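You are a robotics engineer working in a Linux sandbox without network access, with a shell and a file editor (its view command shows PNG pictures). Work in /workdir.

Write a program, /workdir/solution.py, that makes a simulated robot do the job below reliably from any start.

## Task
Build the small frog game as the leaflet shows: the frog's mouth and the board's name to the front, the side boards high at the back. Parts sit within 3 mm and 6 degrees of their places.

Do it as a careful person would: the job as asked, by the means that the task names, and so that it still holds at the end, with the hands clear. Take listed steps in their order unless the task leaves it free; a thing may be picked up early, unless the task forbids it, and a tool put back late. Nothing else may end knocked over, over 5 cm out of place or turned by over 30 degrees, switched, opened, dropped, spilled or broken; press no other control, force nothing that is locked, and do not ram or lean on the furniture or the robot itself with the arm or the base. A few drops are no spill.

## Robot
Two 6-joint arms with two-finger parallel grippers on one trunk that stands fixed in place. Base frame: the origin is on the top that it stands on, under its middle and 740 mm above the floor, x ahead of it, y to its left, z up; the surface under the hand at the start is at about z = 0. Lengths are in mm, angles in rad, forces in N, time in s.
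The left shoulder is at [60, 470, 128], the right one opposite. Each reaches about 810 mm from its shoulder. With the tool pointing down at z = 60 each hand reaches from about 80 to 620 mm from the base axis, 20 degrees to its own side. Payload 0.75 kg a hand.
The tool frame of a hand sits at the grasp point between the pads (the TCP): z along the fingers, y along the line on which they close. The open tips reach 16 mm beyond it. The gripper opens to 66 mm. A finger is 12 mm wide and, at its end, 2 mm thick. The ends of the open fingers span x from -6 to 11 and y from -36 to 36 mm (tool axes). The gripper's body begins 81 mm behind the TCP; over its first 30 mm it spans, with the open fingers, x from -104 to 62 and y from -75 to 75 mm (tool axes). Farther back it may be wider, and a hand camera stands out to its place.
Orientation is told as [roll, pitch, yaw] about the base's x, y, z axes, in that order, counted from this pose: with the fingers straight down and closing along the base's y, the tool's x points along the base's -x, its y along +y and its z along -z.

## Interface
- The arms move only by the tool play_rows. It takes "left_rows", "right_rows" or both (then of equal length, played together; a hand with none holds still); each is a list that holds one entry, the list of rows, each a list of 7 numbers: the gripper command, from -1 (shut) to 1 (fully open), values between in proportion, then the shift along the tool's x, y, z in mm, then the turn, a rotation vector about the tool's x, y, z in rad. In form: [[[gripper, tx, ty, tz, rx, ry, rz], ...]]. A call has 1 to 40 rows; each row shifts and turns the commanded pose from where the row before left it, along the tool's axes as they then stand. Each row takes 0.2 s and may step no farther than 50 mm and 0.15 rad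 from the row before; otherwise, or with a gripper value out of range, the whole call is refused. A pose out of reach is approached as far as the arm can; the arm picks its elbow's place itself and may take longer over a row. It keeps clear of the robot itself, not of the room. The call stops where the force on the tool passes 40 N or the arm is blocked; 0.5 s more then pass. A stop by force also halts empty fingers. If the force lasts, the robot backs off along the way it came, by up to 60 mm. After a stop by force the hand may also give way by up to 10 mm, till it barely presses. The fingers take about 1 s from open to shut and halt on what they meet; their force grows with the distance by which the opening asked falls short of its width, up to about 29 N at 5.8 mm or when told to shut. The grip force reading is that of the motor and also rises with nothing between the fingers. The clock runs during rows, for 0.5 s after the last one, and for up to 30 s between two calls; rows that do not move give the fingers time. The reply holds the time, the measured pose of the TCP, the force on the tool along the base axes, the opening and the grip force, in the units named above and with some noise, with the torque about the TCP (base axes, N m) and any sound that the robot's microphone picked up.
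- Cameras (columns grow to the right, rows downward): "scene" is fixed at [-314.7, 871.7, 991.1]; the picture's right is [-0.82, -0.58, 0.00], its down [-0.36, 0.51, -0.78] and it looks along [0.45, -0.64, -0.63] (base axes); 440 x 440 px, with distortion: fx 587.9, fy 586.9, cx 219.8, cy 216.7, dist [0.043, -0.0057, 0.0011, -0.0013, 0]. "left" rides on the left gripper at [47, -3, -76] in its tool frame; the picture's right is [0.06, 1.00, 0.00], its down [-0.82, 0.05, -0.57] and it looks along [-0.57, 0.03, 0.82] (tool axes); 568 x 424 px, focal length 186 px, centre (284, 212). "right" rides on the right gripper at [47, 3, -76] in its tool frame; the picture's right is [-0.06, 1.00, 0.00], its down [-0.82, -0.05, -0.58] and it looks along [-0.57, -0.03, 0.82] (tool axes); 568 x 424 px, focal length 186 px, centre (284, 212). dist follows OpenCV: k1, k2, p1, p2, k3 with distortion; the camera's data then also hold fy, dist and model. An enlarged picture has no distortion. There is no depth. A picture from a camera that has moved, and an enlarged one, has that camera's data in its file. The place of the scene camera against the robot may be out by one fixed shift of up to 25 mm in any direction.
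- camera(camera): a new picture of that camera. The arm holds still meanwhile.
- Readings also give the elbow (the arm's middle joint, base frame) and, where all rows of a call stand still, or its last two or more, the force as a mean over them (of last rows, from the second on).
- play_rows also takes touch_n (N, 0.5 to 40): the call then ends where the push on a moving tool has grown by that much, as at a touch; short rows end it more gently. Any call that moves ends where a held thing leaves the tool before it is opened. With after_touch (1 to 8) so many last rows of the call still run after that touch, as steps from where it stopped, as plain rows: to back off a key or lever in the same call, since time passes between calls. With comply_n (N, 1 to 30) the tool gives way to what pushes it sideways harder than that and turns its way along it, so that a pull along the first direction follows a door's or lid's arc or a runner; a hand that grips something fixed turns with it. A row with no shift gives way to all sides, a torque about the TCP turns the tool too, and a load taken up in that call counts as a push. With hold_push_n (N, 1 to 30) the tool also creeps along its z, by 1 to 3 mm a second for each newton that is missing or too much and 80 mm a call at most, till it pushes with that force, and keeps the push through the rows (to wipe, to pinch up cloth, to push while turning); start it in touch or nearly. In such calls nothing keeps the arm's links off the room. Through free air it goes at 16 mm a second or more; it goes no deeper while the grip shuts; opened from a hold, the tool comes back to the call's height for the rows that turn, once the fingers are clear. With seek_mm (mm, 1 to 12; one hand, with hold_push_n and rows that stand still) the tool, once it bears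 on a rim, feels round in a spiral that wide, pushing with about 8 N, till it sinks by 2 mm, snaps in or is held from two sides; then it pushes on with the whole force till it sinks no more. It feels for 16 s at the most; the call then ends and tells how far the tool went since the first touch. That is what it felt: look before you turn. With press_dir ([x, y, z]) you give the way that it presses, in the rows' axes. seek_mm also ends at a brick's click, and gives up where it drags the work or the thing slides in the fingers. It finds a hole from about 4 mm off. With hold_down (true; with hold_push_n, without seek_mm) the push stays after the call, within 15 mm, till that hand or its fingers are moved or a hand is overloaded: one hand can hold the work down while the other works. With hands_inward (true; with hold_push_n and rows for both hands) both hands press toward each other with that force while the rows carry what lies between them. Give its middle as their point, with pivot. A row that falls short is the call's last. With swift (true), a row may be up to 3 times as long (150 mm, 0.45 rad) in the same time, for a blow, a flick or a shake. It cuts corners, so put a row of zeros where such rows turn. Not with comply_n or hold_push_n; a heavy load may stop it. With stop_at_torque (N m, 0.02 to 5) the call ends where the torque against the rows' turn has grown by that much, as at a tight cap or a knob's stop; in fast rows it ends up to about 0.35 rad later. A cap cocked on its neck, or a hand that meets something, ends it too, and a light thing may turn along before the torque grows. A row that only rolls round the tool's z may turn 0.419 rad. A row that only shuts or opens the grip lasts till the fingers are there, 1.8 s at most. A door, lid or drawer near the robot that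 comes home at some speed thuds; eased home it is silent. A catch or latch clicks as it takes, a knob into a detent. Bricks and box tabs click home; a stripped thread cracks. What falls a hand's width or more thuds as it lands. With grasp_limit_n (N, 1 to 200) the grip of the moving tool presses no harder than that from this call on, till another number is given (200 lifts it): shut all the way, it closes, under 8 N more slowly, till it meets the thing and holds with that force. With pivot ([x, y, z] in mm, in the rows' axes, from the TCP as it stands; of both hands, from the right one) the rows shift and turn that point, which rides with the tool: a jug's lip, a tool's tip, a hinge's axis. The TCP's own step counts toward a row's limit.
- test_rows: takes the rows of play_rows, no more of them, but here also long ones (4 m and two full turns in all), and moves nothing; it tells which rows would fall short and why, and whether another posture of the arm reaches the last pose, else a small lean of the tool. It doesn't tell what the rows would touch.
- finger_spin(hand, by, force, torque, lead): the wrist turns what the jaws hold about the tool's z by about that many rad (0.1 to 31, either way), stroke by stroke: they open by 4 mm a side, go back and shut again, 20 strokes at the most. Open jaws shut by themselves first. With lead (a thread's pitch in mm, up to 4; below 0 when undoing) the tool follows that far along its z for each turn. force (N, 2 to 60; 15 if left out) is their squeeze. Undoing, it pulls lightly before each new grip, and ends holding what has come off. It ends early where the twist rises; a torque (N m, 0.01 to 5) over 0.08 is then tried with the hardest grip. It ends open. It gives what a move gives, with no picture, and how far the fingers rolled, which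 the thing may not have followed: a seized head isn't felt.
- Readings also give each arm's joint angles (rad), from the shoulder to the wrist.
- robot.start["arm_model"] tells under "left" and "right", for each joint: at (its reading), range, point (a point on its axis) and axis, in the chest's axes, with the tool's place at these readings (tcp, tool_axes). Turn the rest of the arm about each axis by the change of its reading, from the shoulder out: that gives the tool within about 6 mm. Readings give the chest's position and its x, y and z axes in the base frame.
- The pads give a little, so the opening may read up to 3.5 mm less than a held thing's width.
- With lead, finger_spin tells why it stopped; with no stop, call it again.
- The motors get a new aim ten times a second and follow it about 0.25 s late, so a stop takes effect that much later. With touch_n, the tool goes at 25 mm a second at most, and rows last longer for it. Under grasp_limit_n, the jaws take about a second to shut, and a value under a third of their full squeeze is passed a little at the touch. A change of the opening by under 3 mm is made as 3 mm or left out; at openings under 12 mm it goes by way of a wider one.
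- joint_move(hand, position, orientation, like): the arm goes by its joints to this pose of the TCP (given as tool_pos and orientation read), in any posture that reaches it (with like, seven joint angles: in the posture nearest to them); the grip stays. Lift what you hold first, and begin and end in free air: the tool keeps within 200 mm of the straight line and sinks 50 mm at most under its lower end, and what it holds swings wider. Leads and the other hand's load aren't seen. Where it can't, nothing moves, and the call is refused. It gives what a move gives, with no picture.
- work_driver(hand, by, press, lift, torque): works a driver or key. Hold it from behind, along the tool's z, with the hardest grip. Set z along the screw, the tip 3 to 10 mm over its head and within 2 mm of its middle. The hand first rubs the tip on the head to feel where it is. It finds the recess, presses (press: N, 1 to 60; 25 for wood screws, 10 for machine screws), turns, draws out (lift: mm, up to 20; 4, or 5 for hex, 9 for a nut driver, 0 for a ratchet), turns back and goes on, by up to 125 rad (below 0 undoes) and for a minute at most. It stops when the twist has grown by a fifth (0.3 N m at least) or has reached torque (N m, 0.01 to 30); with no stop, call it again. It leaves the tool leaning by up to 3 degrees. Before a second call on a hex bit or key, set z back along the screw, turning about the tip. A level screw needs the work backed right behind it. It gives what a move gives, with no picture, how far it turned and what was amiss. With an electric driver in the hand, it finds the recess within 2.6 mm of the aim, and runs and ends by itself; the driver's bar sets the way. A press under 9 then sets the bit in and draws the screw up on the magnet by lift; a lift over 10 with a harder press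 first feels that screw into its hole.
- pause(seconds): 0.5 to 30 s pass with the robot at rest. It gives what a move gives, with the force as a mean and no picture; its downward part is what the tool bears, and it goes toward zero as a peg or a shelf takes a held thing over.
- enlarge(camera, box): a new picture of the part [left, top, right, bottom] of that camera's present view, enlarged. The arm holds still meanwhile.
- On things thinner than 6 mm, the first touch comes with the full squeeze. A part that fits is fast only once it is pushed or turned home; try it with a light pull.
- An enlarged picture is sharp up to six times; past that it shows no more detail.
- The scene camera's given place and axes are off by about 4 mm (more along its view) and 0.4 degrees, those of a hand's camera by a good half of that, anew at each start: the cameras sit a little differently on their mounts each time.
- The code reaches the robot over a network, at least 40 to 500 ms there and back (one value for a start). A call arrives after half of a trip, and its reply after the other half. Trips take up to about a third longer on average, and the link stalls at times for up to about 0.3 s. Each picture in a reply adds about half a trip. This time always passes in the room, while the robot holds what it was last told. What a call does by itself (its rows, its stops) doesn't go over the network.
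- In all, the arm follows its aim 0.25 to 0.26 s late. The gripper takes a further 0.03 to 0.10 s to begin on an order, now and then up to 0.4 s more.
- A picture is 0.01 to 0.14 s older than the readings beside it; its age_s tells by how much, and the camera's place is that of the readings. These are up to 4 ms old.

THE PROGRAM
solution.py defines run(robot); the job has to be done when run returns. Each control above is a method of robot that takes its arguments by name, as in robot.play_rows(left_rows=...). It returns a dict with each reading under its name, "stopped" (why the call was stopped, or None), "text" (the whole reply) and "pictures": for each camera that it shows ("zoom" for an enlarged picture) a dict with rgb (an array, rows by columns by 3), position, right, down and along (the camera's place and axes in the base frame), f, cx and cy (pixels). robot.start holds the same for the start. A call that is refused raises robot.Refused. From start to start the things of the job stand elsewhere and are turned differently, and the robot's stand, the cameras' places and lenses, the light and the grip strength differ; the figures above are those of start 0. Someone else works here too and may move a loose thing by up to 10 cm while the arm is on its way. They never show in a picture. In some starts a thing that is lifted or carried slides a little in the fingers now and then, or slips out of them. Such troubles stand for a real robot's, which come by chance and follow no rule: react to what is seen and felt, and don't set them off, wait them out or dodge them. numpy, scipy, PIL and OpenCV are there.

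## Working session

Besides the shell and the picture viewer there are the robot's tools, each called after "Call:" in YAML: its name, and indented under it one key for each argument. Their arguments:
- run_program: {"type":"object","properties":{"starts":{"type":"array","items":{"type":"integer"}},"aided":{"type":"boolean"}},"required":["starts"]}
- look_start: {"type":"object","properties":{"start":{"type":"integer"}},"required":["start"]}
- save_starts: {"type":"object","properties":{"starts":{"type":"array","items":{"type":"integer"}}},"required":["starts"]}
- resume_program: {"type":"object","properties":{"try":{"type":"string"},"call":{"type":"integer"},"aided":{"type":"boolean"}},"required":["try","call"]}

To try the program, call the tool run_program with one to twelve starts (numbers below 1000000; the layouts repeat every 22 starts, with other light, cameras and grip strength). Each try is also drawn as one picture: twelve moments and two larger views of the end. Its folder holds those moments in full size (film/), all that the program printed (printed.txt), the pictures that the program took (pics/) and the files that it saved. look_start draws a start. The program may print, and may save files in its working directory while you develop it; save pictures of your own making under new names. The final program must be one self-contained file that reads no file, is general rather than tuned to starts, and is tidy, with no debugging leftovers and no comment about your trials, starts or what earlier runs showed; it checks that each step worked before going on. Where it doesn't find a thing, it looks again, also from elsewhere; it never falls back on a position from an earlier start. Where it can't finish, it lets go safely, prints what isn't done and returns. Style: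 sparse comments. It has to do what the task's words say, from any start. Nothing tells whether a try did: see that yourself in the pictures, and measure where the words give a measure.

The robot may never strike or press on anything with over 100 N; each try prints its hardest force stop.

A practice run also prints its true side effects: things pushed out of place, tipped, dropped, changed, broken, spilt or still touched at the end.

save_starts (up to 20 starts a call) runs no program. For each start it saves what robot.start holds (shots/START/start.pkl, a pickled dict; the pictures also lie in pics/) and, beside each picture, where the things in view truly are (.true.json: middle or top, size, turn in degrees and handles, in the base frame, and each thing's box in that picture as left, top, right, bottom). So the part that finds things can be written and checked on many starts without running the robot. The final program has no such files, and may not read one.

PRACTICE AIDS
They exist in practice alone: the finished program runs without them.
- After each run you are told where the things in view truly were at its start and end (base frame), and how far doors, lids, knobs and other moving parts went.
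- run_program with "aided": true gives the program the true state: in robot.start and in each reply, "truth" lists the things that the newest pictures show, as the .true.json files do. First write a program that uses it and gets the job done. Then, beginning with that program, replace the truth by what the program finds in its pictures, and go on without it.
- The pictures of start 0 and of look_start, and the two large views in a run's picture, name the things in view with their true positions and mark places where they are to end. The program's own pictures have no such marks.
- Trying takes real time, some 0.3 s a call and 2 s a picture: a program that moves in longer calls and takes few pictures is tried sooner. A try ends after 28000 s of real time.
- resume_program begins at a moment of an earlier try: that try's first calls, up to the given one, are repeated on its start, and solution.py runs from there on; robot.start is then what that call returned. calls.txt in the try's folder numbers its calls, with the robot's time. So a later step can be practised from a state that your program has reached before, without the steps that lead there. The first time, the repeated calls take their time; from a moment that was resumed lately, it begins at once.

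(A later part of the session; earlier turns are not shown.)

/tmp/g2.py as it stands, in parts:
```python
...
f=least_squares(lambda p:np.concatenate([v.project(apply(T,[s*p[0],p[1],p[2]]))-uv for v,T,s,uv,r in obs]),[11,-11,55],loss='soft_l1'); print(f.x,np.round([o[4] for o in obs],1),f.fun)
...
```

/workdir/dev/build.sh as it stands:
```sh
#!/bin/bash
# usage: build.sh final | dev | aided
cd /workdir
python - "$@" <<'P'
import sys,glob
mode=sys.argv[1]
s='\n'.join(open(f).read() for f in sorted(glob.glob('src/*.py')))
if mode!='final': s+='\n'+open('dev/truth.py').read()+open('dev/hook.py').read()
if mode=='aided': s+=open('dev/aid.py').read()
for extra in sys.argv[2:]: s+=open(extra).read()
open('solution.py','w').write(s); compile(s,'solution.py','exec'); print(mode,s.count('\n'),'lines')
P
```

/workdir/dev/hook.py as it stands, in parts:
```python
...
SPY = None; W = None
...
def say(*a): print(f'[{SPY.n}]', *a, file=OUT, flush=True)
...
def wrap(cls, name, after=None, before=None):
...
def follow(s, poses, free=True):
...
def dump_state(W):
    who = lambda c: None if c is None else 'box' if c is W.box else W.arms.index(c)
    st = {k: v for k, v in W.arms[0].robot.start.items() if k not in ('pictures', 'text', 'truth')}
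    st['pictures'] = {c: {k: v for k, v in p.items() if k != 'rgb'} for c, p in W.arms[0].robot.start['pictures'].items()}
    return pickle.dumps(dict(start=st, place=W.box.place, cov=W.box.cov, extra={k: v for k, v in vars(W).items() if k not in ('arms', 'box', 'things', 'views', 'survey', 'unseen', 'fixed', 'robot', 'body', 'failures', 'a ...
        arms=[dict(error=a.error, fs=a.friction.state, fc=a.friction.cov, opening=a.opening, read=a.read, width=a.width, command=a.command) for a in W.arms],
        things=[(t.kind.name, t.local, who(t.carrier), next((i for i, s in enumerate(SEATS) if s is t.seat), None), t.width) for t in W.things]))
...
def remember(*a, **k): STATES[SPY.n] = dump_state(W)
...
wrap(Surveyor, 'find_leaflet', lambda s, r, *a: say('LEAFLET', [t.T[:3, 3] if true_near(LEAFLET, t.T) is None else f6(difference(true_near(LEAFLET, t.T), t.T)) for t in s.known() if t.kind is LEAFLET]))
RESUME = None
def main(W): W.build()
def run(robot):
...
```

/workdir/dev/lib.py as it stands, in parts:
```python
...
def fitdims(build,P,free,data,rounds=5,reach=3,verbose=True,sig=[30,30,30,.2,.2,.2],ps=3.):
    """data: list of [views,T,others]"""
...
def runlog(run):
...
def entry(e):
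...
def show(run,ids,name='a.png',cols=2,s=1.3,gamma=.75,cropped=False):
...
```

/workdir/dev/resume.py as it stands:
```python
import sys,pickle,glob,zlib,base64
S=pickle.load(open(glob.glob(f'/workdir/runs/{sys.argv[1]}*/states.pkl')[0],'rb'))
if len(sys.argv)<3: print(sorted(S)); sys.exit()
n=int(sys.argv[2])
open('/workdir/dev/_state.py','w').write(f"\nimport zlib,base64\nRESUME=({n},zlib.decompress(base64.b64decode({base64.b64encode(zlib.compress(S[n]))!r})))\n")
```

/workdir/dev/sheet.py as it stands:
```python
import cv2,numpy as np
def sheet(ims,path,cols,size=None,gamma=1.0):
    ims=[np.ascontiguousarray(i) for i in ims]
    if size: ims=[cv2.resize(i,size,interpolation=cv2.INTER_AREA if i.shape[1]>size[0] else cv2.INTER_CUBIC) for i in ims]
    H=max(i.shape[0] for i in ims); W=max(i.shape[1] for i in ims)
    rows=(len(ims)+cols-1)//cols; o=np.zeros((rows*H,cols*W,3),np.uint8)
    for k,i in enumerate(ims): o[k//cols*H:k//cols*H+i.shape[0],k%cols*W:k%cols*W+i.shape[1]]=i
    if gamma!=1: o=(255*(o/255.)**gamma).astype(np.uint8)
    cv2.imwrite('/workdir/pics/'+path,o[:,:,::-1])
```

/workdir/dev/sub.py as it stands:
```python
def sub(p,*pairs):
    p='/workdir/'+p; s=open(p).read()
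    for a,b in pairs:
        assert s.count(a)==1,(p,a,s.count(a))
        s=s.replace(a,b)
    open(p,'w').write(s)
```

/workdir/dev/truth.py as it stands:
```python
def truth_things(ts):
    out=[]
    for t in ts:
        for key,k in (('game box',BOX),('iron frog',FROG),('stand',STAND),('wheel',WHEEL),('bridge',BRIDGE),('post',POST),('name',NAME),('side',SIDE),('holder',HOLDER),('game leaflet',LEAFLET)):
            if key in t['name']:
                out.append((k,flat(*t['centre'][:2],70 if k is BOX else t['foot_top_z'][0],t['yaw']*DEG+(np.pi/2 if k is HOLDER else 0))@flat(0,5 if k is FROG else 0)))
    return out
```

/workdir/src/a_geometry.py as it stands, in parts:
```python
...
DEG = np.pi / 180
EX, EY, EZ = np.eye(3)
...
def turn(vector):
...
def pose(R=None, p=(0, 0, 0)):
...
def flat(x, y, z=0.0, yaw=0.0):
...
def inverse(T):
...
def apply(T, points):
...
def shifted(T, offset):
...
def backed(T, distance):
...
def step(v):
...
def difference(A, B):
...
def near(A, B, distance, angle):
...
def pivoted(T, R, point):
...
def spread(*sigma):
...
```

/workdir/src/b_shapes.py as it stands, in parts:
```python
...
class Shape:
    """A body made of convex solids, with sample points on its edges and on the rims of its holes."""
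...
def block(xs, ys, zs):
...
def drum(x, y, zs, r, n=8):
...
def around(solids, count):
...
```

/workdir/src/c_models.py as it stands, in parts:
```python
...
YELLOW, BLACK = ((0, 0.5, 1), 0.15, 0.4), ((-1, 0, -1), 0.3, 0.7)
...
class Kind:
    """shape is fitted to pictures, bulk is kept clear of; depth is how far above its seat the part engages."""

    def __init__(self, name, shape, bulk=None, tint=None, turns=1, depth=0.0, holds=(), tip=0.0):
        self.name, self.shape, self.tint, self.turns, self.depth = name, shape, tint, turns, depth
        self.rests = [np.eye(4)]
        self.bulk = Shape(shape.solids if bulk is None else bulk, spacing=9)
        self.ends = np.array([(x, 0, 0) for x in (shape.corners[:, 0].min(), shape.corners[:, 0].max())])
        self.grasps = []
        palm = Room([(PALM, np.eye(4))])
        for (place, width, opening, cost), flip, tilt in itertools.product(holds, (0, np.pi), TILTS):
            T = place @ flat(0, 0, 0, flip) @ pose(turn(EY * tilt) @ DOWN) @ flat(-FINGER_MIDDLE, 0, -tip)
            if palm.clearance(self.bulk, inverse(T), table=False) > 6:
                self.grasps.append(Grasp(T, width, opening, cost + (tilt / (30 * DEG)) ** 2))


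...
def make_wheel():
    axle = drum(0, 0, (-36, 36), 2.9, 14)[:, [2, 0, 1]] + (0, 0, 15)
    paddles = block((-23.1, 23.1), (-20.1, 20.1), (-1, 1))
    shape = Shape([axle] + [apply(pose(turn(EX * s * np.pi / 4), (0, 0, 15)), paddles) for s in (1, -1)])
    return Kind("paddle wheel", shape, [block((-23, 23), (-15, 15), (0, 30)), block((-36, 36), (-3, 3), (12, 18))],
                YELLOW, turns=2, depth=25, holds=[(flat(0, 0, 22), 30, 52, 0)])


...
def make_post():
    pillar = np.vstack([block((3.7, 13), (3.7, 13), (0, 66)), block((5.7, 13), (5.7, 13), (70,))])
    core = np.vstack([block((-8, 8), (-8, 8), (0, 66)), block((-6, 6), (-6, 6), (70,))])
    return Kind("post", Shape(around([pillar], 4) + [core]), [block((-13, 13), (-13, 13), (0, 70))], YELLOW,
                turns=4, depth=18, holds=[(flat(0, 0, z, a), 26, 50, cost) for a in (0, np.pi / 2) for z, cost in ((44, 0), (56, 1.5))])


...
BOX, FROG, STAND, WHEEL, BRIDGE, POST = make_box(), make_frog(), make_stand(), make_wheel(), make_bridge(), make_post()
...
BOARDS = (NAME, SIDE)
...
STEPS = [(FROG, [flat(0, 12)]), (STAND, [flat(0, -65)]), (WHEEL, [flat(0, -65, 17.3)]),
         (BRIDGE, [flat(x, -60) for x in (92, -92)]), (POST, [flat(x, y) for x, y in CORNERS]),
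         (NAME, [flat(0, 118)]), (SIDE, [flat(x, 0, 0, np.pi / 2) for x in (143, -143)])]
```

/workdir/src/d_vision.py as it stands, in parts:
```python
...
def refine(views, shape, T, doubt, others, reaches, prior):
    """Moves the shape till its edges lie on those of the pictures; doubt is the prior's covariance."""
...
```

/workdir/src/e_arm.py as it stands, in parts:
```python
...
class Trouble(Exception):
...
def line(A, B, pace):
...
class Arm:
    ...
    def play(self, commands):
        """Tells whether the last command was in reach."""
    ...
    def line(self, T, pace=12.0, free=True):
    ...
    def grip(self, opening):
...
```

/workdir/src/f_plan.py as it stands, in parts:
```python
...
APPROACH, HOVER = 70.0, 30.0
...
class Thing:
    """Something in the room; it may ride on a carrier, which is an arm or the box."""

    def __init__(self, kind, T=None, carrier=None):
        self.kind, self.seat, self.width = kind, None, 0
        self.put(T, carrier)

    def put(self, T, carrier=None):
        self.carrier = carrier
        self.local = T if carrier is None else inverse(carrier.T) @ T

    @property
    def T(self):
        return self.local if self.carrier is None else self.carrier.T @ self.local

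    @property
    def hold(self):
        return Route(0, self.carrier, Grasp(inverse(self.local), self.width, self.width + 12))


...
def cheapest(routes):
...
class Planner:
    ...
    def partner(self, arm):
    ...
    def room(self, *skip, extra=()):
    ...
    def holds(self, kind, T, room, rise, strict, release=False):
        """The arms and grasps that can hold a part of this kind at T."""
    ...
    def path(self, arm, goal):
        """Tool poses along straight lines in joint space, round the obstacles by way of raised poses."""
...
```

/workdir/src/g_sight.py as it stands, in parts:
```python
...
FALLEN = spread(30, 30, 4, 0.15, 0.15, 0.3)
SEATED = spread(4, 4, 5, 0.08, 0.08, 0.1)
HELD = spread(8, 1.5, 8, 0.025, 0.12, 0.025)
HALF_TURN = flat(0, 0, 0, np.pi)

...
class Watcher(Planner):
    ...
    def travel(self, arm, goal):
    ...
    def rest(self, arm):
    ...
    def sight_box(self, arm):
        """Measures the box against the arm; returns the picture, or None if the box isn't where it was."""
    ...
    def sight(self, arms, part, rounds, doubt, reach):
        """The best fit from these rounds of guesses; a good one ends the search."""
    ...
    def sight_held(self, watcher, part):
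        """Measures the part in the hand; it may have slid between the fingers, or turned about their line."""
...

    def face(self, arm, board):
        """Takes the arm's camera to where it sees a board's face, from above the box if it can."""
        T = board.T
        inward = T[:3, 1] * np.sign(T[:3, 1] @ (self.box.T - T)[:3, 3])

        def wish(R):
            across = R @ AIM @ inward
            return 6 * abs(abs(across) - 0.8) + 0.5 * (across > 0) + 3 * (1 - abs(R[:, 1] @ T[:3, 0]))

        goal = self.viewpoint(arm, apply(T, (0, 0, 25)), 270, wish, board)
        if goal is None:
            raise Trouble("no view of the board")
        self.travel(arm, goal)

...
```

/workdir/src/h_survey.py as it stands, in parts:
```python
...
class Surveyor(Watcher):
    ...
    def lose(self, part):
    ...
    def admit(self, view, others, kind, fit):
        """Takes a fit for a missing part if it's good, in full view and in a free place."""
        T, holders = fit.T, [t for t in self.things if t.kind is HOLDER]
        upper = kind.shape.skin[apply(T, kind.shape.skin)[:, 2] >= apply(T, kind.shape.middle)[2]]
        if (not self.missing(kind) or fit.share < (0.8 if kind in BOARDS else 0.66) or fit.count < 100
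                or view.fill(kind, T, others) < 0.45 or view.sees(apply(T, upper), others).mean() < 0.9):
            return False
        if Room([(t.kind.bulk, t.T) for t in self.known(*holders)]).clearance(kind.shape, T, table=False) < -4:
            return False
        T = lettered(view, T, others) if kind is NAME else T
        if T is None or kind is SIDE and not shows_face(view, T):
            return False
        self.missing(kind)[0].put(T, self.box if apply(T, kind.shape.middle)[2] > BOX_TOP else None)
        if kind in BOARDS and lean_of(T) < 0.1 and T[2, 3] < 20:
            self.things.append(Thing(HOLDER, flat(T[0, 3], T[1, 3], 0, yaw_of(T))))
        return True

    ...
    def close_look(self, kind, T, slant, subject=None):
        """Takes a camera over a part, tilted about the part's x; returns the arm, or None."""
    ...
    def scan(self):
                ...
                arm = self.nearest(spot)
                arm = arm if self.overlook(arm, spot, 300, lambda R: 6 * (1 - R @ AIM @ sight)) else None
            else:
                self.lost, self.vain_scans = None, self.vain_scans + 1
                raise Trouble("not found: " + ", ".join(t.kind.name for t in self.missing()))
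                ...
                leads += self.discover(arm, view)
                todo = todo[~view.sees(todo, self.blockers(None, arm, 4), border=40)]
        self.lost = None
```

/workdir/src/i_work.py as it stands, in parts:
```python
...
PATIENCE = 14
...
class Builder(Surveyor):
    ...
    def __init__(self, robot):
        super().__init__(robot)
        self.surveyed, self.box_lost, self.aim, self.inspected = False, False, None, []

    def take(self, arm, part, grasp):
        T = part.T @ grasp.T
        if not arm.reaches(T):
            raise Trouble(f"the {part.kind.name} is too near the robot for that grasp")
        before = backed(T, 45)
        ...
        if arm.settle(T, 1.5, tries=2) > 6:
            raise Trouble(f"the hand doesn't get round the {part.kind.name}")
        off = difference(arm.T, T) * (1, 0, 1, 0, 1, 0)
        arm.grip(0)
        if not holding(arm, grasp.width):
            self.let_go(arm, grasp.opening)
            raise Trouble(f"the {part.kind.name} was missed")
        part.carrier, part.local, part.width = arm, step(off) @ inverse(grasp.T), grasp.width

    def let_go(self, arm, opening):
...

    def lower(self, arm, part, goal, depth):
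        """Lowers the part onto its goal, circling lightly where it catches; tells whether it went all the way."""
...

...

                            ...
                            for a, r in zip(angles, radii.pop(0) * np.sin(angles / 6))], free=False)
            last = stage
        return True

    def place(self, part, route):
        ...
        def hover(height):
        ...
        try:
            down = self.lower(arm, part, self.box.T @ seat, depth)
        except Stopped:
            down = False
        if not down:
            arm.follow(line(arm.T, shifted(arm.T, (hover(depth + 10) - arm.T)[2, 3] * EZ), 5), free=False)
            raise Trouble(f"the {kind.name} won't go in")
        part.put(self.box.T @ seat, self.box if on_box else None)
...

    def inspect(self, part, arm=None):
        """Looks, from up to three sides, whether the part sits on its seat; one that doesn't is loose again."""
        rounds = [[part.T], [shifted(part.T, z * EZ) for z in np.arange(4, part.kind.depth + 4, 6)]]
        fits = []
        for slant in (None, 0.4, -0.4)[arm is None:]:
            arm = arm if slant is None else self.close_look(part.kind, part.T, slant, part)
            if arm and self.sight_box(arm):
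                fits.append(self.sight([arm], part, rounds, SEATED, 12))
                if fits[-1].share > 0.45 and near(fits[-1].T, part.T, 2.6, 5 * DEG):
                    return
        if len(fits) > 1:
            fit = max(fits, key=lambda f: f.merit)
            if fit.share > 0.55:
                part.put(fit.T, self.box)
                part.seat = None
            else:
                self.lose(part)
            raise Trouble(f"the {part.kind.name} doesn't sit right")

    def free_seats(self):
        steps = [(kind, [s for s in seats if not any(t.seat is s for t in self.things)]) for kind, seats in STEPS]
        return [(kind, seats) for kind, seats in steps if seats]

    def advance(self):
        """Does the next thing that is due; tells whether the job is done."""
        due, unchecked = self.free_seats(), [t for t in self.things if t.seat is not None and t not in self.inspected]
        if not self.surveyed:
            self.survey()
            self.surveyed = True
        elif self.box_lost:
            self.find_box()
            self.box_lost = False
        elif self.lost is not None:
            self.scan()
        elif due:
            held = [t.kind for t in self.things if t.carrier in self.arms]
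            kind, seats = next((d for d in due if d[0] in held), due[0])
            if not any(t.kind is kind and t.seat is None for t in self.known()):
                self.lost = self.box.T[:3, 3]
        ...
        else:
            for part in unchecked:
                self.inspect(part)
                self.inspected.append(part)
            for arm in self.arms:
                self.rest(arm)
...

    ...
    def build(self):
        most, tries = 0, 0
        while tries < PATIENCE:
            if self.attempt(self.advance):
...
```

```bash
cd /workdir && cat > /tmp/e.py <<'P'
import sys; sys.path.insert(0,'/workdir/dev')
from sub import sub
sub('src/c_models.py',
 ('''    """shape is fitted to pictures, bulk is kept clear of; depth is how far above its seat the part engages."""

    def __init__(self, name, shape, bulk=None, tint=None, turns=1, depth=0.0, holds=(), tip=0.0):
        self.name, self.shape, self.tint, self.turns, self.depth = name, shape, tint, turns, depth
''','''    """shape is fitted to pictures, bulk is kept clear of; depth is how far above its seat the part engages,
    and play is the axis about which the seat lets it turn."""

    def __init__(self, name, shape, bulk=None, tint=None, turns=1, depth=0.0, holds=(), tip=0.0, play=np.zeros(3)):
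        self.name, self.shape, self.tint, self.turns, self.depth, self.play = name, shape, tint, turns, depth, play
'''),
 ("holds=[(flat(0, 0, 22), 30, 52, 0)])","holds=[(flat(0, 0, 22), 30, 52, 0), (flat(0, 0, 11), 30, 44, -4)], play=EX)"),
 ("""    return Kind("post", Shape(around([pillar], 4) + [core]), [block((-13, 13), (-13, 13), (0, 70))], YELLOW,
                turns=4, depth=18, holds=[(flat(0, 0, z, a), 26, 50, cost) for a in (0, np.pi / 2) for z, cost in ((44, 0), (56, 1.5))])
""","""    holds = [(flat(0, 0, 0, a) @ flat(x, 0, z), 26, 50, cost) for a in (0, np.pi / 2)
             for x, z, cost in ((0, 44, 0), (0, 56, 1.5), (15, 70, 25), (-15, 70, 25))]
    return Kind("post", Shape(around([pillar], 4) + [core]), [block((-13, 13), (-13, 13), (0, 70))], YELLOW,
                turns=4, depth=18, holds=holds, play=EZ)
"""))
sub('src/g_sight.py',
 ("SEATED = spread(4, 4, 5, 0.08, 0.08, 0.1)\n","SEATED = spread(4, 4, 5, 0.08, 0.08, 0.1)\nGROOVED = spread(1, 1, 2, 0.01, 0.03, 0.01)\n"),
 ("""    def face(self, arm, board):""",'''    def tipped(self, watcher, board):
        """Tells whether an end of the held board has caught on something and stayed behind."""
        before = board.local
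        if self.sight_held(watcher, board) and abs(board.T[2, 0]) > 0.06:
            return True
        board.local = before
        return False

    def face(self, arm, board):'''))
sub('src/h_survey.py',
 ("upper = kind.shape.skin[apply(T, kind.shape.skin)[:, 2] >= apply(T, kind.shape.middle)[2]]","upper = kind.bulk.skin[apply(T, kind.bulk.skin)[:, 2] >= apply(T, kind.shape.middle)[2]]"),
 ("others).mean() < 0.9):","others).mean() < 0.85):"),
 ("""border=40)]
        self.lost = None
""","""border=40)]
        self.lost, self.vain_scans = None, 0
"""))
s=open('/workdir/src/i_work.py').read()
a=s.index("    def inspect("); b=s.index("    def free_seats(")
s=s[:a]+'''    def inspect(self, part, arm=None):
        """Looks, from up to three sides, whether the part is on its seat, and tells how far it's turned there."""
        kind, seat = part.kind, part.T
        middle, fits = pose(p=kind.shape.middle), []
        rounds = [[seat @ middle @ pose(turn(kind.play * a)) @ inverse(middle) for a in (0, 0.15, -0.15)[:1 + 2 * kind.play.any()]],
                  [shifted(seat, z * EZ) for z in np.arange(4, kind.depth + 4, 6)]]
        for slant in (None, 0.4, -0.4)[arm is None:]:
            arm = arm if slant is None else self.close_look(kind, seat, slant, part)
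            if arm and self.sight_box(arm):
                fits.append(self.sight([arm], part, rounds, GROOVED if kind in BOARDS else SEATED, 12))
                off = difference(part.T @ middle, fits[-1].T @ middle)
                if fits[-1].share > 0.5 and np.linalg.norm(off[:3]) < 6 and np.linalg.norm(off[3:] * (1 - kind.play)) < 6 * DEG:
                    return abs(off[3:] @ kind.play)
        if len(fits) < 2:
            return 0
        fit = max(fits, key=lambda f: f.merit)
        if fit.share > 0.55:
            part.put(fit.T, self.box)
            part.seat = None
        else:
            self.lose(part)
        raise Trouble(f"the {kind.name} doesn't sit right")

    def square(self, part):
        """Turns a part straight on its seat by closing the fingers on it."""
        route = cheapest(self.holds(part.kind, part.T, self.room(part), 0, False, True))
        if route is None:
            raise Trouble(f"no way to turn the {part.kind.name} straight")
        arm, grasp = route.arm, route.grasp
        self.aim = arm, part.T @ grasp.T
        self.rest(self.partner(arm))
        arm.opening = grasp.width + 12
        self.travel(arm, backed(part.T @ grasp.T, APPROACH))
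        if self.sight_box(arm):
            self.close_on(arm, part, grasp)
            self.let_go(arm, grasp.width + 12)

'''+s[b:]
open('/workdir/src/i_work.py','w').write(s)
sub('src/i_work.py',
 ("""    def take(self, arm, part, grasp):
        T = part.T @ grasp.T
""",'''    def close_on(self, arm, part, grasp):
        """Shuts the fingers on the part; returns by how much the hand is off the grasp."""
        T = part.T @ grasp.T
'''),
 ("""        off = difference(arm.T, T) * (1, 0, 1, 0, 1, 0)
        arm.grip(0)
""","""        off = difference(arm.T, T)
        arm.grip(0)
        return off

    def take(self, arm, part, grasp):
        off = self.close_on(arm, part, grasp) * (1, 0, 1, 0, 1, 0)
"""),
 ("def lower(self, arm, part, goal, depth):","def lower(self, arm, part, goal, depth, watcher=None):"),
 ("""            last = stage
""","""            if watcher and stage == depth - 19 and self.tipped(watcher, part):
                return False
            last = stage
"""),
 ("self.box.T @ seat, depth)\n","self.box.T @ seat, depth, None if watcher is arm else watcher)\n"),
 ("""            arm.follow(line(arm.T, shifted(arm.T, (hover(depth + 10) - arm.T)[2, 3] * EZ), 5), free=False)
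""","""            rise = route.goal[2, 3] + depth + 10 - apply(part.T, kind.bulk.corners)[:, 2].min()
            arm.follow(line(arm.T, shifted(arm.T, rise * EZ), 5), free=False)
"""),
 ("""                self.inspect(part)
                self.inspected.append(part)
""","""                while self.inspect(part) > 4 * DEG and self.squared.count(part) < 3:
                    self.squared.append(part)
                    self.square(part)
                self.inspected.append(part)
"""),
 ("self.surveyed, self.box_lost, self.aim, self.inspected = False, False, None, []","self.surveyed, self.box_lost, self.aim = False, False, None\n        self.inspected, self.squared = [], []"),
 ("while tries < PATIENCE:","while tries < PATIENCE and self.vain_scans < 4:"),
 )
sub('dev/hook.py',("'aim', 'inspected')","'aim', 'inspected', 'squared')"),
 ("RESUME = None\n","wrap(Builder, 'square', before=lambda s, p: (say('SQUARE', p.kind.name), remember()))\nwrap(Builder, 'inspect', lambda s, r, p, *a: say(' inspected', p.kind.name, 'turned %.1f' % (r / DEG), [(t['centre'], t['yaw'], t['tilt']) for t in SPY.truth or [] if t['name'].endswith(p.kind.name) and np.linalg.norm(t['centre'][:2] - p.T[:2, 3]) < 30]))\nRESUME = None\n"))
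P
python /tmp/e.py && dev/build.sh dev && python dev/resume.py 022_start6 && grep -n "PLAN\|TROUBLE" runs/022_start6/log.txt | cut -c1-150 | tail -12
```

```text
dev 1845 lines
[23, 50, 59, 75, 83, 99, 109, 132, 141, 156, 164, 181, 188, 202, 211, 227, 236, 240, 242, 249, 264, 271, 288, 296, 311, 323, 347, 355, 390, 399, 441, 445, 453, 494, 498, 506]
218:[227] PLAN post right from [ 393.4 -242.5    0.1] to [435.2 -82.2  70. ] tilt 15 cost 0.7  t 457
226:[236] TROUBLE stopped in row 8 (right hand): the held thing left the tool; the commanded pose is now the measured one t 472
233:[242] PLAN post right from [ 445.  -220.5    1. ] to [435.2 -82.2  70. ] tilt 15 cost 0.7  t 478
251:[264] PLAN post right from [ 392.7 -242.7    1.1] to [95.  65.7 70. ] tilt 15 cost 2.8  t 505
270:[288] PLAN post right from [ 506.  -224.9    0.6] to [ 160.  -161.2   70. ] tilt 0 cost 0.0  t 542
288:[311] PLAN name board left from [338.5 352.7   5.8] to [232.9 104.2  70. ] tilt 1 cost 0.6  t 572
314:[347] PLAN side board left from [352.7 255.8   5.3] to [403.   30.8  70. ] tilt 1 cost 3.0  t 619
357:[390] PLAN side board left from [345.6 304.    5.4] to [127.9 -48.4  70. ] tilt 1 cost 3.6  t 710
402:[441] TROUBLE the paddle wheel doesn't sit right t 808
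405:[445] PLAN paddle wheel right from [280.3 -71.7  83.1] to [282.6 -71.2  87.3] tilt 8 cost 2.5  t 812
449:[494] TROUBLE the post doesn't sit right t 900
452:[498] PLAN post right from [434.9 -82.7  69.4] to [435.  -82.4  70. ] tilt 15 cost 0.8  t 905
```

```bash
cd /workdir && cat > /tmp/e.py <<'P'
import sys; sys.path.insert(0,'/workdir/dev')
from sub import sub
s=open('/workdir/src/i_work.py').read()
a=s.index("    def inspect("); b=s.index("    def free_seats(")
s=s[:a]+'''    def inspect(self, part, arm=None):
        """Looks, from up to three sides, whether the part is on its seat, and tells how far it's turned there."""
        kind, middle, fits = part.kind, pose(p=part.kind.shape.middle), []
        for slant in (None, 0.4, -0.4)[arm is None:]:
            arm = arm if slant is None else self.close_look(kind, part.T, slant, part)
            if arm and self.sight_box(arm):
                rounds = [[part.turned(a) for a in ((0, 0.15, -0.15) if kind.play.any() else (0,))],
                          [shifted(part.T, z * EZ) for z in np.arange(4, kind.depth + 4, 6)]]
                fits.append(self.sight([arm], part, rounds, GROOVED if kind in BOARDS else SEATED, 12))
                off = difference(part.T @ middle, fits[-1].T @ middle)
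                if fits[-1].share > 0.5 and near(step(off * (1, 1, 1, *(1 - kind.play))), np.eye(4), 6, 6 * DEG):
                    return off[3:] @ kind.play
        if len(fits) < 2:
            return 0.0
        fit = max(fits, key=lambda f: f.merit)
        if fit.share > 0.55:
            part.put(fit.T, self.box)
            part.seat = None
        else:
            self.lose(part)
        raise Trouble(f"the {kind.name} doesn't sit right")

    def square(self, part, angle):
        """Turns a part straight on its seat; an axle is left against the side of its slot, where it can't roll."""
        kind = part.kind
        route = cheapest(self.holds(kind, part.turned(angle), self.room(part), 0, False, True))
        if route is None:
            raise Trouble(f"no way to turn the {kind.name} straight")
        arm, grasp = route.arm, route.grasp
        self.aim = arm, route.goal @ grasp.T
        self.rest(self.partner(arm))
        arm.opening = grasp.width + 12
        self.travel(arm, backed(route.goal @ grasp.T, APPROACH))
        if self.sight_box(arm):
            self.close_on(arm, part.turned(angle) @ grasp.T)
            side = np.sign(angle) * np.cross(part.T[:3, :3] @ kind.play, EZ)
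            straight = shifted(part.turned(np.sign(angle) * 1.5 * DEG), 1.2 * side)
            arm.line(straight @ inverse(part.turned(angle)) @ arm.T, 2, free=False)
            self.let_go(arm, grasp.width + 12)

'''+s[b:]
open('/workdir/src/i_work.py','w').write(s)
sub('src/i_work.py',
 ('''    def close_on(self, arm, part, grasp):
        """Shuts the fingers on the part; returns by how much the hand is off the grasp."""
        T = part.T @ grasp.T
''','''    def close_on(self, arm, T):
        """Shuts the fingers at the tool pose T; returns by how much the hand is off it."""
'''),
 ('f"the {part.kind.name} is too near the robot for that grasp"','"that grasp is too near the robot"'),
 ('''f"the hand doesn't get round the {part.kind.name}"''','''"the hand doesn't get round the part"'''),
 ("self.close_on(arm, part, grasp) * (1","self.close_on(arm, part.T @ grasp.T) * (1"),
 ("""                while self.inspect(part) > 4 * DEG and self.squared.count(part) < 3:
                    self.squared.append(part)
                    self.square(part)
""","""                while abs(angle := self.inspect(part)) > 4 * DEG and self.squared.count(part) < 3:
                    self.squared.append(part)
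                    self.square(part, angle)
"""))
sub('src/f_plan.py',
 ("""    @property
    def hold(self):""",'''    def turned(self, angle):
        """Its pose when turned by that much in the play of its seat."""
        return self.T @ pivoted(np.eye(4), turn(self.kind.play * angle), self.kind.shape.middle)

    @property
    def hold(self):'''))
sub('dev/hook.py',("before=lambda s, p: (say('SQUARE'","before=lambda s, p, a: (say('SQUARE'"))
P
python /tmp/e.py && python dev/resume.py 022_start6 441 && cat > dev/x_sq.py <<'P'

def main(W):
    w = next(t for t in W.things if t.kind is WHEEL); w.seat = STEPS[2][1][0]; w.put(W.box.T @ w.seat, W.box)
    W.inspected = [t for t in W.things if t.kind in (FROG, STAND, BRIDGE)]
    W.build()
P
dev/build.sh dev dev/_state.py dev/x_sq.py
```

```text
dev 1859 lines
```

Call:
resume_program:
  try: "022_start6"
  call: 441
  aided: true

```text
start 6: the program ran to its end; ended at 967 s after 86 calls; force stops 0; side effects: none; picture: runs/023_start6/film.png
truly, at the start (base frame, mm): frog game box middle [265.0, -6.0, 44.0], turned 17.0 degrees; grooved corner post middle [396.0, -238.0, 35.0], turned -148.0 degrees; grooved corner post middle [449.0, -216.0, 35.0], turned 76.0 degrees; grooved corner post middle [508.0, -219.0, 35.0], turned 49.0 degrees; grooved corner post middle [456.0, -283.0, 35.0], turned -76.0 degrees; green name board middle [335.0, 354.0, 60.0], turned 8.0 degrees; red side board middle [341.0, 307.0, 40.0], turned 8.0 degrees; red side board middle [348.0, 259.0, 40.0], turned 8.0 degrees; green iron frog middle [244.0, -264.0, 30.0], turned -86.0 degrees; black mill stand middle [318.0, -245.0, 22.0], turned -90.0 degrees; brass paddle wheel middle [140.0, -281.0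, 15.0], turned 76.0 degrees; black iron bridge middle [348.0, -458.0, 19.0], turned -132.0 degrees; black iron bridge middle [517.0, -352.0, 19.0], turned -167.0 degrees; frog game leaflet middle [605.0, 47.0, 133.0], turned -82.0 degrees; wooden board holder middle [341.0, 307.0, 10.0], turned -82.0 degrees
truly, at the end (base frame, mm): frog game box middle [265.0, -6.0, 44.0], turned 17.0 degrees; grooved corner post middle [94.0, 66.0, 105.0], turned 17.0 degrees; grooved corner post middle [436.0, -78.0, 105.0], turned 19.0 degrees; grooved corner post middle [162.0, -161.0, 105.0], turned 20.0 degrees; grooved corner post middle [367.0, 148.0, 105.0], turned -73.0 degrees; green name board middle [231.0, 106.0, 124.0], turned 17.0 degrees; red side board middle [127.0, -46.0, 104.0], turned 106.0 degrees; red side board middle [401.0, 36.0, 104.0], turned 107.0 degrees; green iron frog middle [262.0, 1.0, 100.0], turned 17.0 degrees; black mill stand middle [283.0, -68.0, 92.0], turned -163.0 degrees; brass paddle wheel middle [284.0, -67.0, 103.0], turned -164.0 degrees; black iron bridge middle [370.0, -36.0, 89.0], turned 17.0 degrees; black iron bridge middle [194.0, -90.0, 89.0], turned -164.0 degrees; wooden board holder middle [342.0, 305.0, 10.0], turned -82.0 degrees
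the frog game is built
calls 527 pics 28 real 155 cpu 10
```

```bash
cd /workdir && grep -v "settle\|travel\|sight_box" runs/023_start6/log.txt | cut -c1-200 | head -50
```

```text
[444]   #1 inspect paddle wheel share 0.78 n 154 moved [-2.3  0.3 -4.5] [-8.1  0.6  0.3] | vs truth [-1.6 -3.2 -3.2] [-8.1  0.6 -0.6]
[444]  inspected paddle wheel turned -8.1 [([281.0, -68.0, 103.0], -163.0, 9)]
[444] SQUARE paddle wheel
[451]  grip right 0 -> 29.1
[454]  grip right 42 -> 42.1
[458]   #4 inspect paddle wheel share 0.70 n 174 moved [-1.4  0.5 -4.3] [-7.9  1.5  0.6] | vs truth [-2.  -3.7 -3. ] [-7.9  1.6 -0.4]
[458]  inspected paddle wheel turned -7.9 [([282.0, -67.0, 103.0], -163.0, 9)]
[458] SQUARE paddle wheel
[464]  grip right 0 -> 29.0
[467]  grip right 42 -> 42.0
[471]   #7 inspect paddle wheel share 0.73 n 184 moved [-0.8  0.5 -3.2] [-5.6  1.4  0.7] | vs truth [-2.3 -3.4 -2.9] [-5.6  1.4 -0.3]
[471]  inspected paddle wheel turned -5.6 [([283.0, -67.0, 103.0], -163.0, 5)]
[471] SQUARE paddle wheel
[477]  grip right 0 -> 29.1
[480]  grip right 42 -> 42.1
[484]   #10 inspect paddle wheel share 0.77 n 183 moved [ 0.4  0.5 -3.2] [-4.6  0.1 -0.4] | vs truth [-2.  -3.2 -2.9] [-4.6  0.1 -0.4]
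[484]  inspected paddle wheel turned -4.6 [([284.0, -67.0, 103.0], -164.0, 4)]
[488]   #12 inspect post share 0.95 n 201 moved [ 0.1 -1.   0.4] [ 0.1 -0.   0.1] | vs truth [-0.4 -0.1  0.4] [ 0.1 -0.  -0.8]
[488]  inspected post turned 0.1 [([94.0, 66.0, 105.0], 17.0, 0)]
[492]   #14 inspect post share 0.95 n 265 moved [-0.4  0.2 -0.9] [0.1 0.2 6.3] | vs truth [ 3.4 -2.7 -0.9] [ 0.1  0.2 -0.7]
[492]  inspected post turned 6.3 [([436.0, -78.0, 105.0], 23.0, 0)]
[492] SQUARE post
[500]  grip right 0 -> 25.0
[503]  grip right 38 -> 38.0
[507]   #17 inspect post share 0.83 n 214 moved [-0.3  0.3 -0.6] [0.1 0.2 1.8] | vs truth [ 3.7 -2.4 -0.6] [ 0.1  0.2 -1.1]
[507]  inspected post turned 1.8 [([436.0, -78.0, 105.0], 19.0, 0)]
[510]   #19 inspect post share 0.97 n 202 moved [-0.2  0.9 -1. ] [ 0.8 -0.   2.7] | vs truth [-2.3  1.  -1. ] [ 0.8 -0.  -1.3]
[510]  inspected post turned 2.7 [([162.0, -161.0, 105.0], 20.0, 0)]
[514]   #21 inspect post share 0.95 n 158 moved [-0.7  0.4 -0. ] [ 0.3 -0.2  0.2] | vs truth [ 1.3 -4.5 -0. ] [ 0.3 -0.2 -0.8]
[514]  inspected post turned 0.2 [([367.0, 148.0, 105.0], -73.0, 0)]
[518]   #23 inspect name board share 0.97 n 202 moved [ 0.1 -0.4  1.3] [ 0.2  0.  -0.1] | vs truth [ 0.8 -2.1  1.3] [ 0.2  0.  -1.1]
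[518]  inspected name board turned 0.0 [([231.0, 106.0, 124.0], 17.0, 0)]
[522]   #25 inspect side board share 0.52 n 108 moved [-0.   0.4  0.1] [-0.1 -0.   0. ] | vs truth [-5.4  0.8  0.1] [-0.1 -0.  -0.9]
[522]   #26 inspect side board share 0.53 n 110 moved [-0.1  0.1 -0. ] [-0.  -0.1  0. ] | vs truth [-5.5  0.6  4. ] [-0.  -0.1 -0.9]
[522]  inspected side board turned 0.0 [([401.0, 36.0, 104.0], 107.0, 0)]
[526]   #28 inspect side board share 0.68 n 164 moved [-0.   0.2  1. ] [ 0.1  0.3 -0.5] | vs truth [-2.3  0.6  1. ] [ 0.1  0.3 -0.4]
[526]   #29 inspect side board share 0.68 n 167 moved [ 0.  -0.2  0. ] [ 0.2  0.2 -0.5] | vs truth [-2.3  0.1  4. ] [ 0.2  0.2 -0.4]
[526]  inspected side board turned 0.0 [([127.0, -46.0, 104.0], 106.0, 0)]
[527] END [('frog game box', [265.0, -6.0, 44.0], 17.0, 0), ('grooved corner post', [94.0, 66.0, 105.0], 17.0, 0), ('grooved corner post', [436.0, -78.0, 105.0], 19.0, 0), ('grooved corner post', [162
[527] left [  -20.     1.    -7.    22.   -24.  -100.  1623.  3090.  1213.    -4.     1.    -1.  -324.    79. -1495.     2.     5.    -2.    -0.     0.     0.     0.     0.     0.     0.] [[-12.  -14.
 [  4.6  10.    7.4   1.7   2.    5.7]]
[527] right [  -17.    -6.    -3.     6.    28.     5.   569. -1822.  1678.    -0.    -2.    -1.   236.    21. -2207.     0.     7.    -2.     3.     0.     0.     0.     0.     0.     0.] [[ 6.4 13.8
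 [ 4.2 10.8  6.8  2.3  2.   4.5]]
```

```bash
cd /workdir && python - <<'P'
import sys; sys.path.insert(0,'/workdir/dev')
from lib import *
show('023_start6',[25,28,1,10],cols=2,s=1.4)
P
```

```text
(no output)
```

View /workdir/pics/a.png

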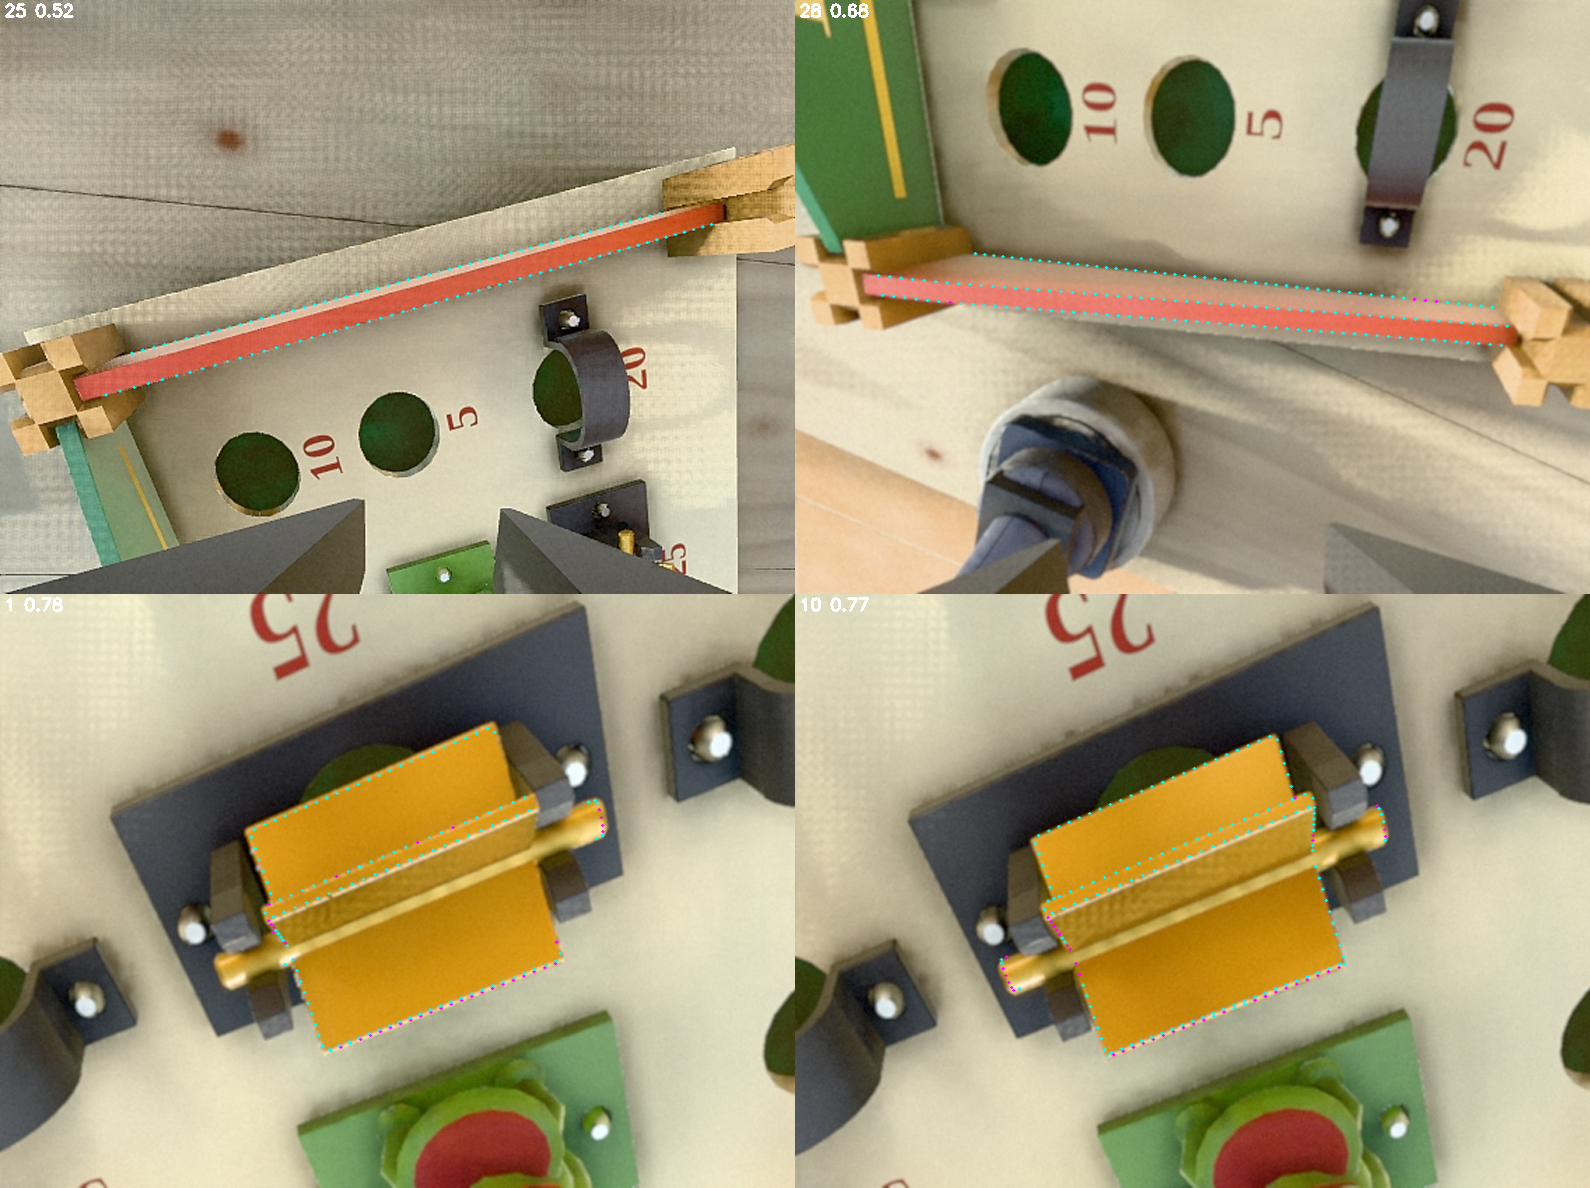

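```bash
cd /workdir && cat > /tmp/t.py <<'P'
import sys; sys.path.insert(0,'/workdir/dev')
from lib import *
def build(P):
    axle = drum(0, 0, (-P['l'], P['l']), 2.9, 14)[:, [2, 0, 1]] + (0, 0, 15)
    paddles = block((-P['a'], P['a']), (-P['r'], P['r']), (-P['t'], P['t']))
    return Shape([axle] + [apply(pose(turn(EX * s * np.pi / 4), (0, 0, 15)), paddles) for s in (1, -1)])
data=[]
for run in ('022_start5','022_start6','022_start14','023_start6'):
    for e in runlog(run):
        if e['kind']=='paddle wheel' and e['share']>.7 and e['tag'] in('inspect','sight_held','sight_standing'):
            vs,k,o=entry(e); data.append([vs,e['fit'],o[0],e])
P=dict(l=36.,a=23.1,r=20.1,t=1.)
S=fitdims(build,P,['l','r','t'],data,rounds=4,reach=2)
for S in (WHEEL.shape,S,build({k:v*.99 for k,v in P.items()})):
    z=[]
    for vs,T,o,e in data:
        if e['tag']=='inspect':
            f=refine(vs,S,T,SEATED,[o],(3,2,2),T); z.append((apply(f.T,S.middle)[2]-102.3,f.share))
    print(np.percentile(z,[10,50,90],axis=0).T)
P
python /tmp/t.py
```

```text
share [0.67 0.84 0.97] l=36.05(0.02) r=20.06(0.01) t=1.13(0.01)
[[-4.4  -1.84  0.11]
 [ 0.72  0.8   0.89]]
[[-3.91 -1.88  0.13]
 [ 0.74  0.83  0.9 ]]
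[[-2.12  0.02  1.69]
 [ 0.74  0.81  0.91]]
```

```bash
cd /workdir && cat > /tmp/e.py <<'P'
import sys; sys.path.insert(0,'/workdir/dev')
from sub import sub
sub('src/c_models.py',("(-36, 36), 2.9, 14)","(-35.7, 35.7), 2.9, 14)"),("block((-23.1, 23.1), (-20.1, 20.1), (-1, 1))","block((-22.9, 22.9), (-19.9, 19.9), (-1.1, 1.1))"))
sub('src/i_work.py',("shifted(part.turned(np.sign(angle) * 1.5 * DEG), 1.2 * side)","shifted(part.T, 1.5 * side)"),
 ("""                if fits[-1].share > 0.5 and near(step(off * (1, 1, 1, *(1 - kind.play))), np.eye(4), 6, 6 * DEG):
""","""                seen = fits[-1].share > (0.35 if kind in BOARDS else 0.5)
                if seen and near(step(off * (1, 1, 1, *(1 - kind.play))), np.eye(4), 6, 6 * DEG):
"""),("self.squared.count(part) < 3","self.squared.count(part) < 4"))
P
python /tmp/e.py && dev/build.sh dev
```

```text
dev 1852 lines
```

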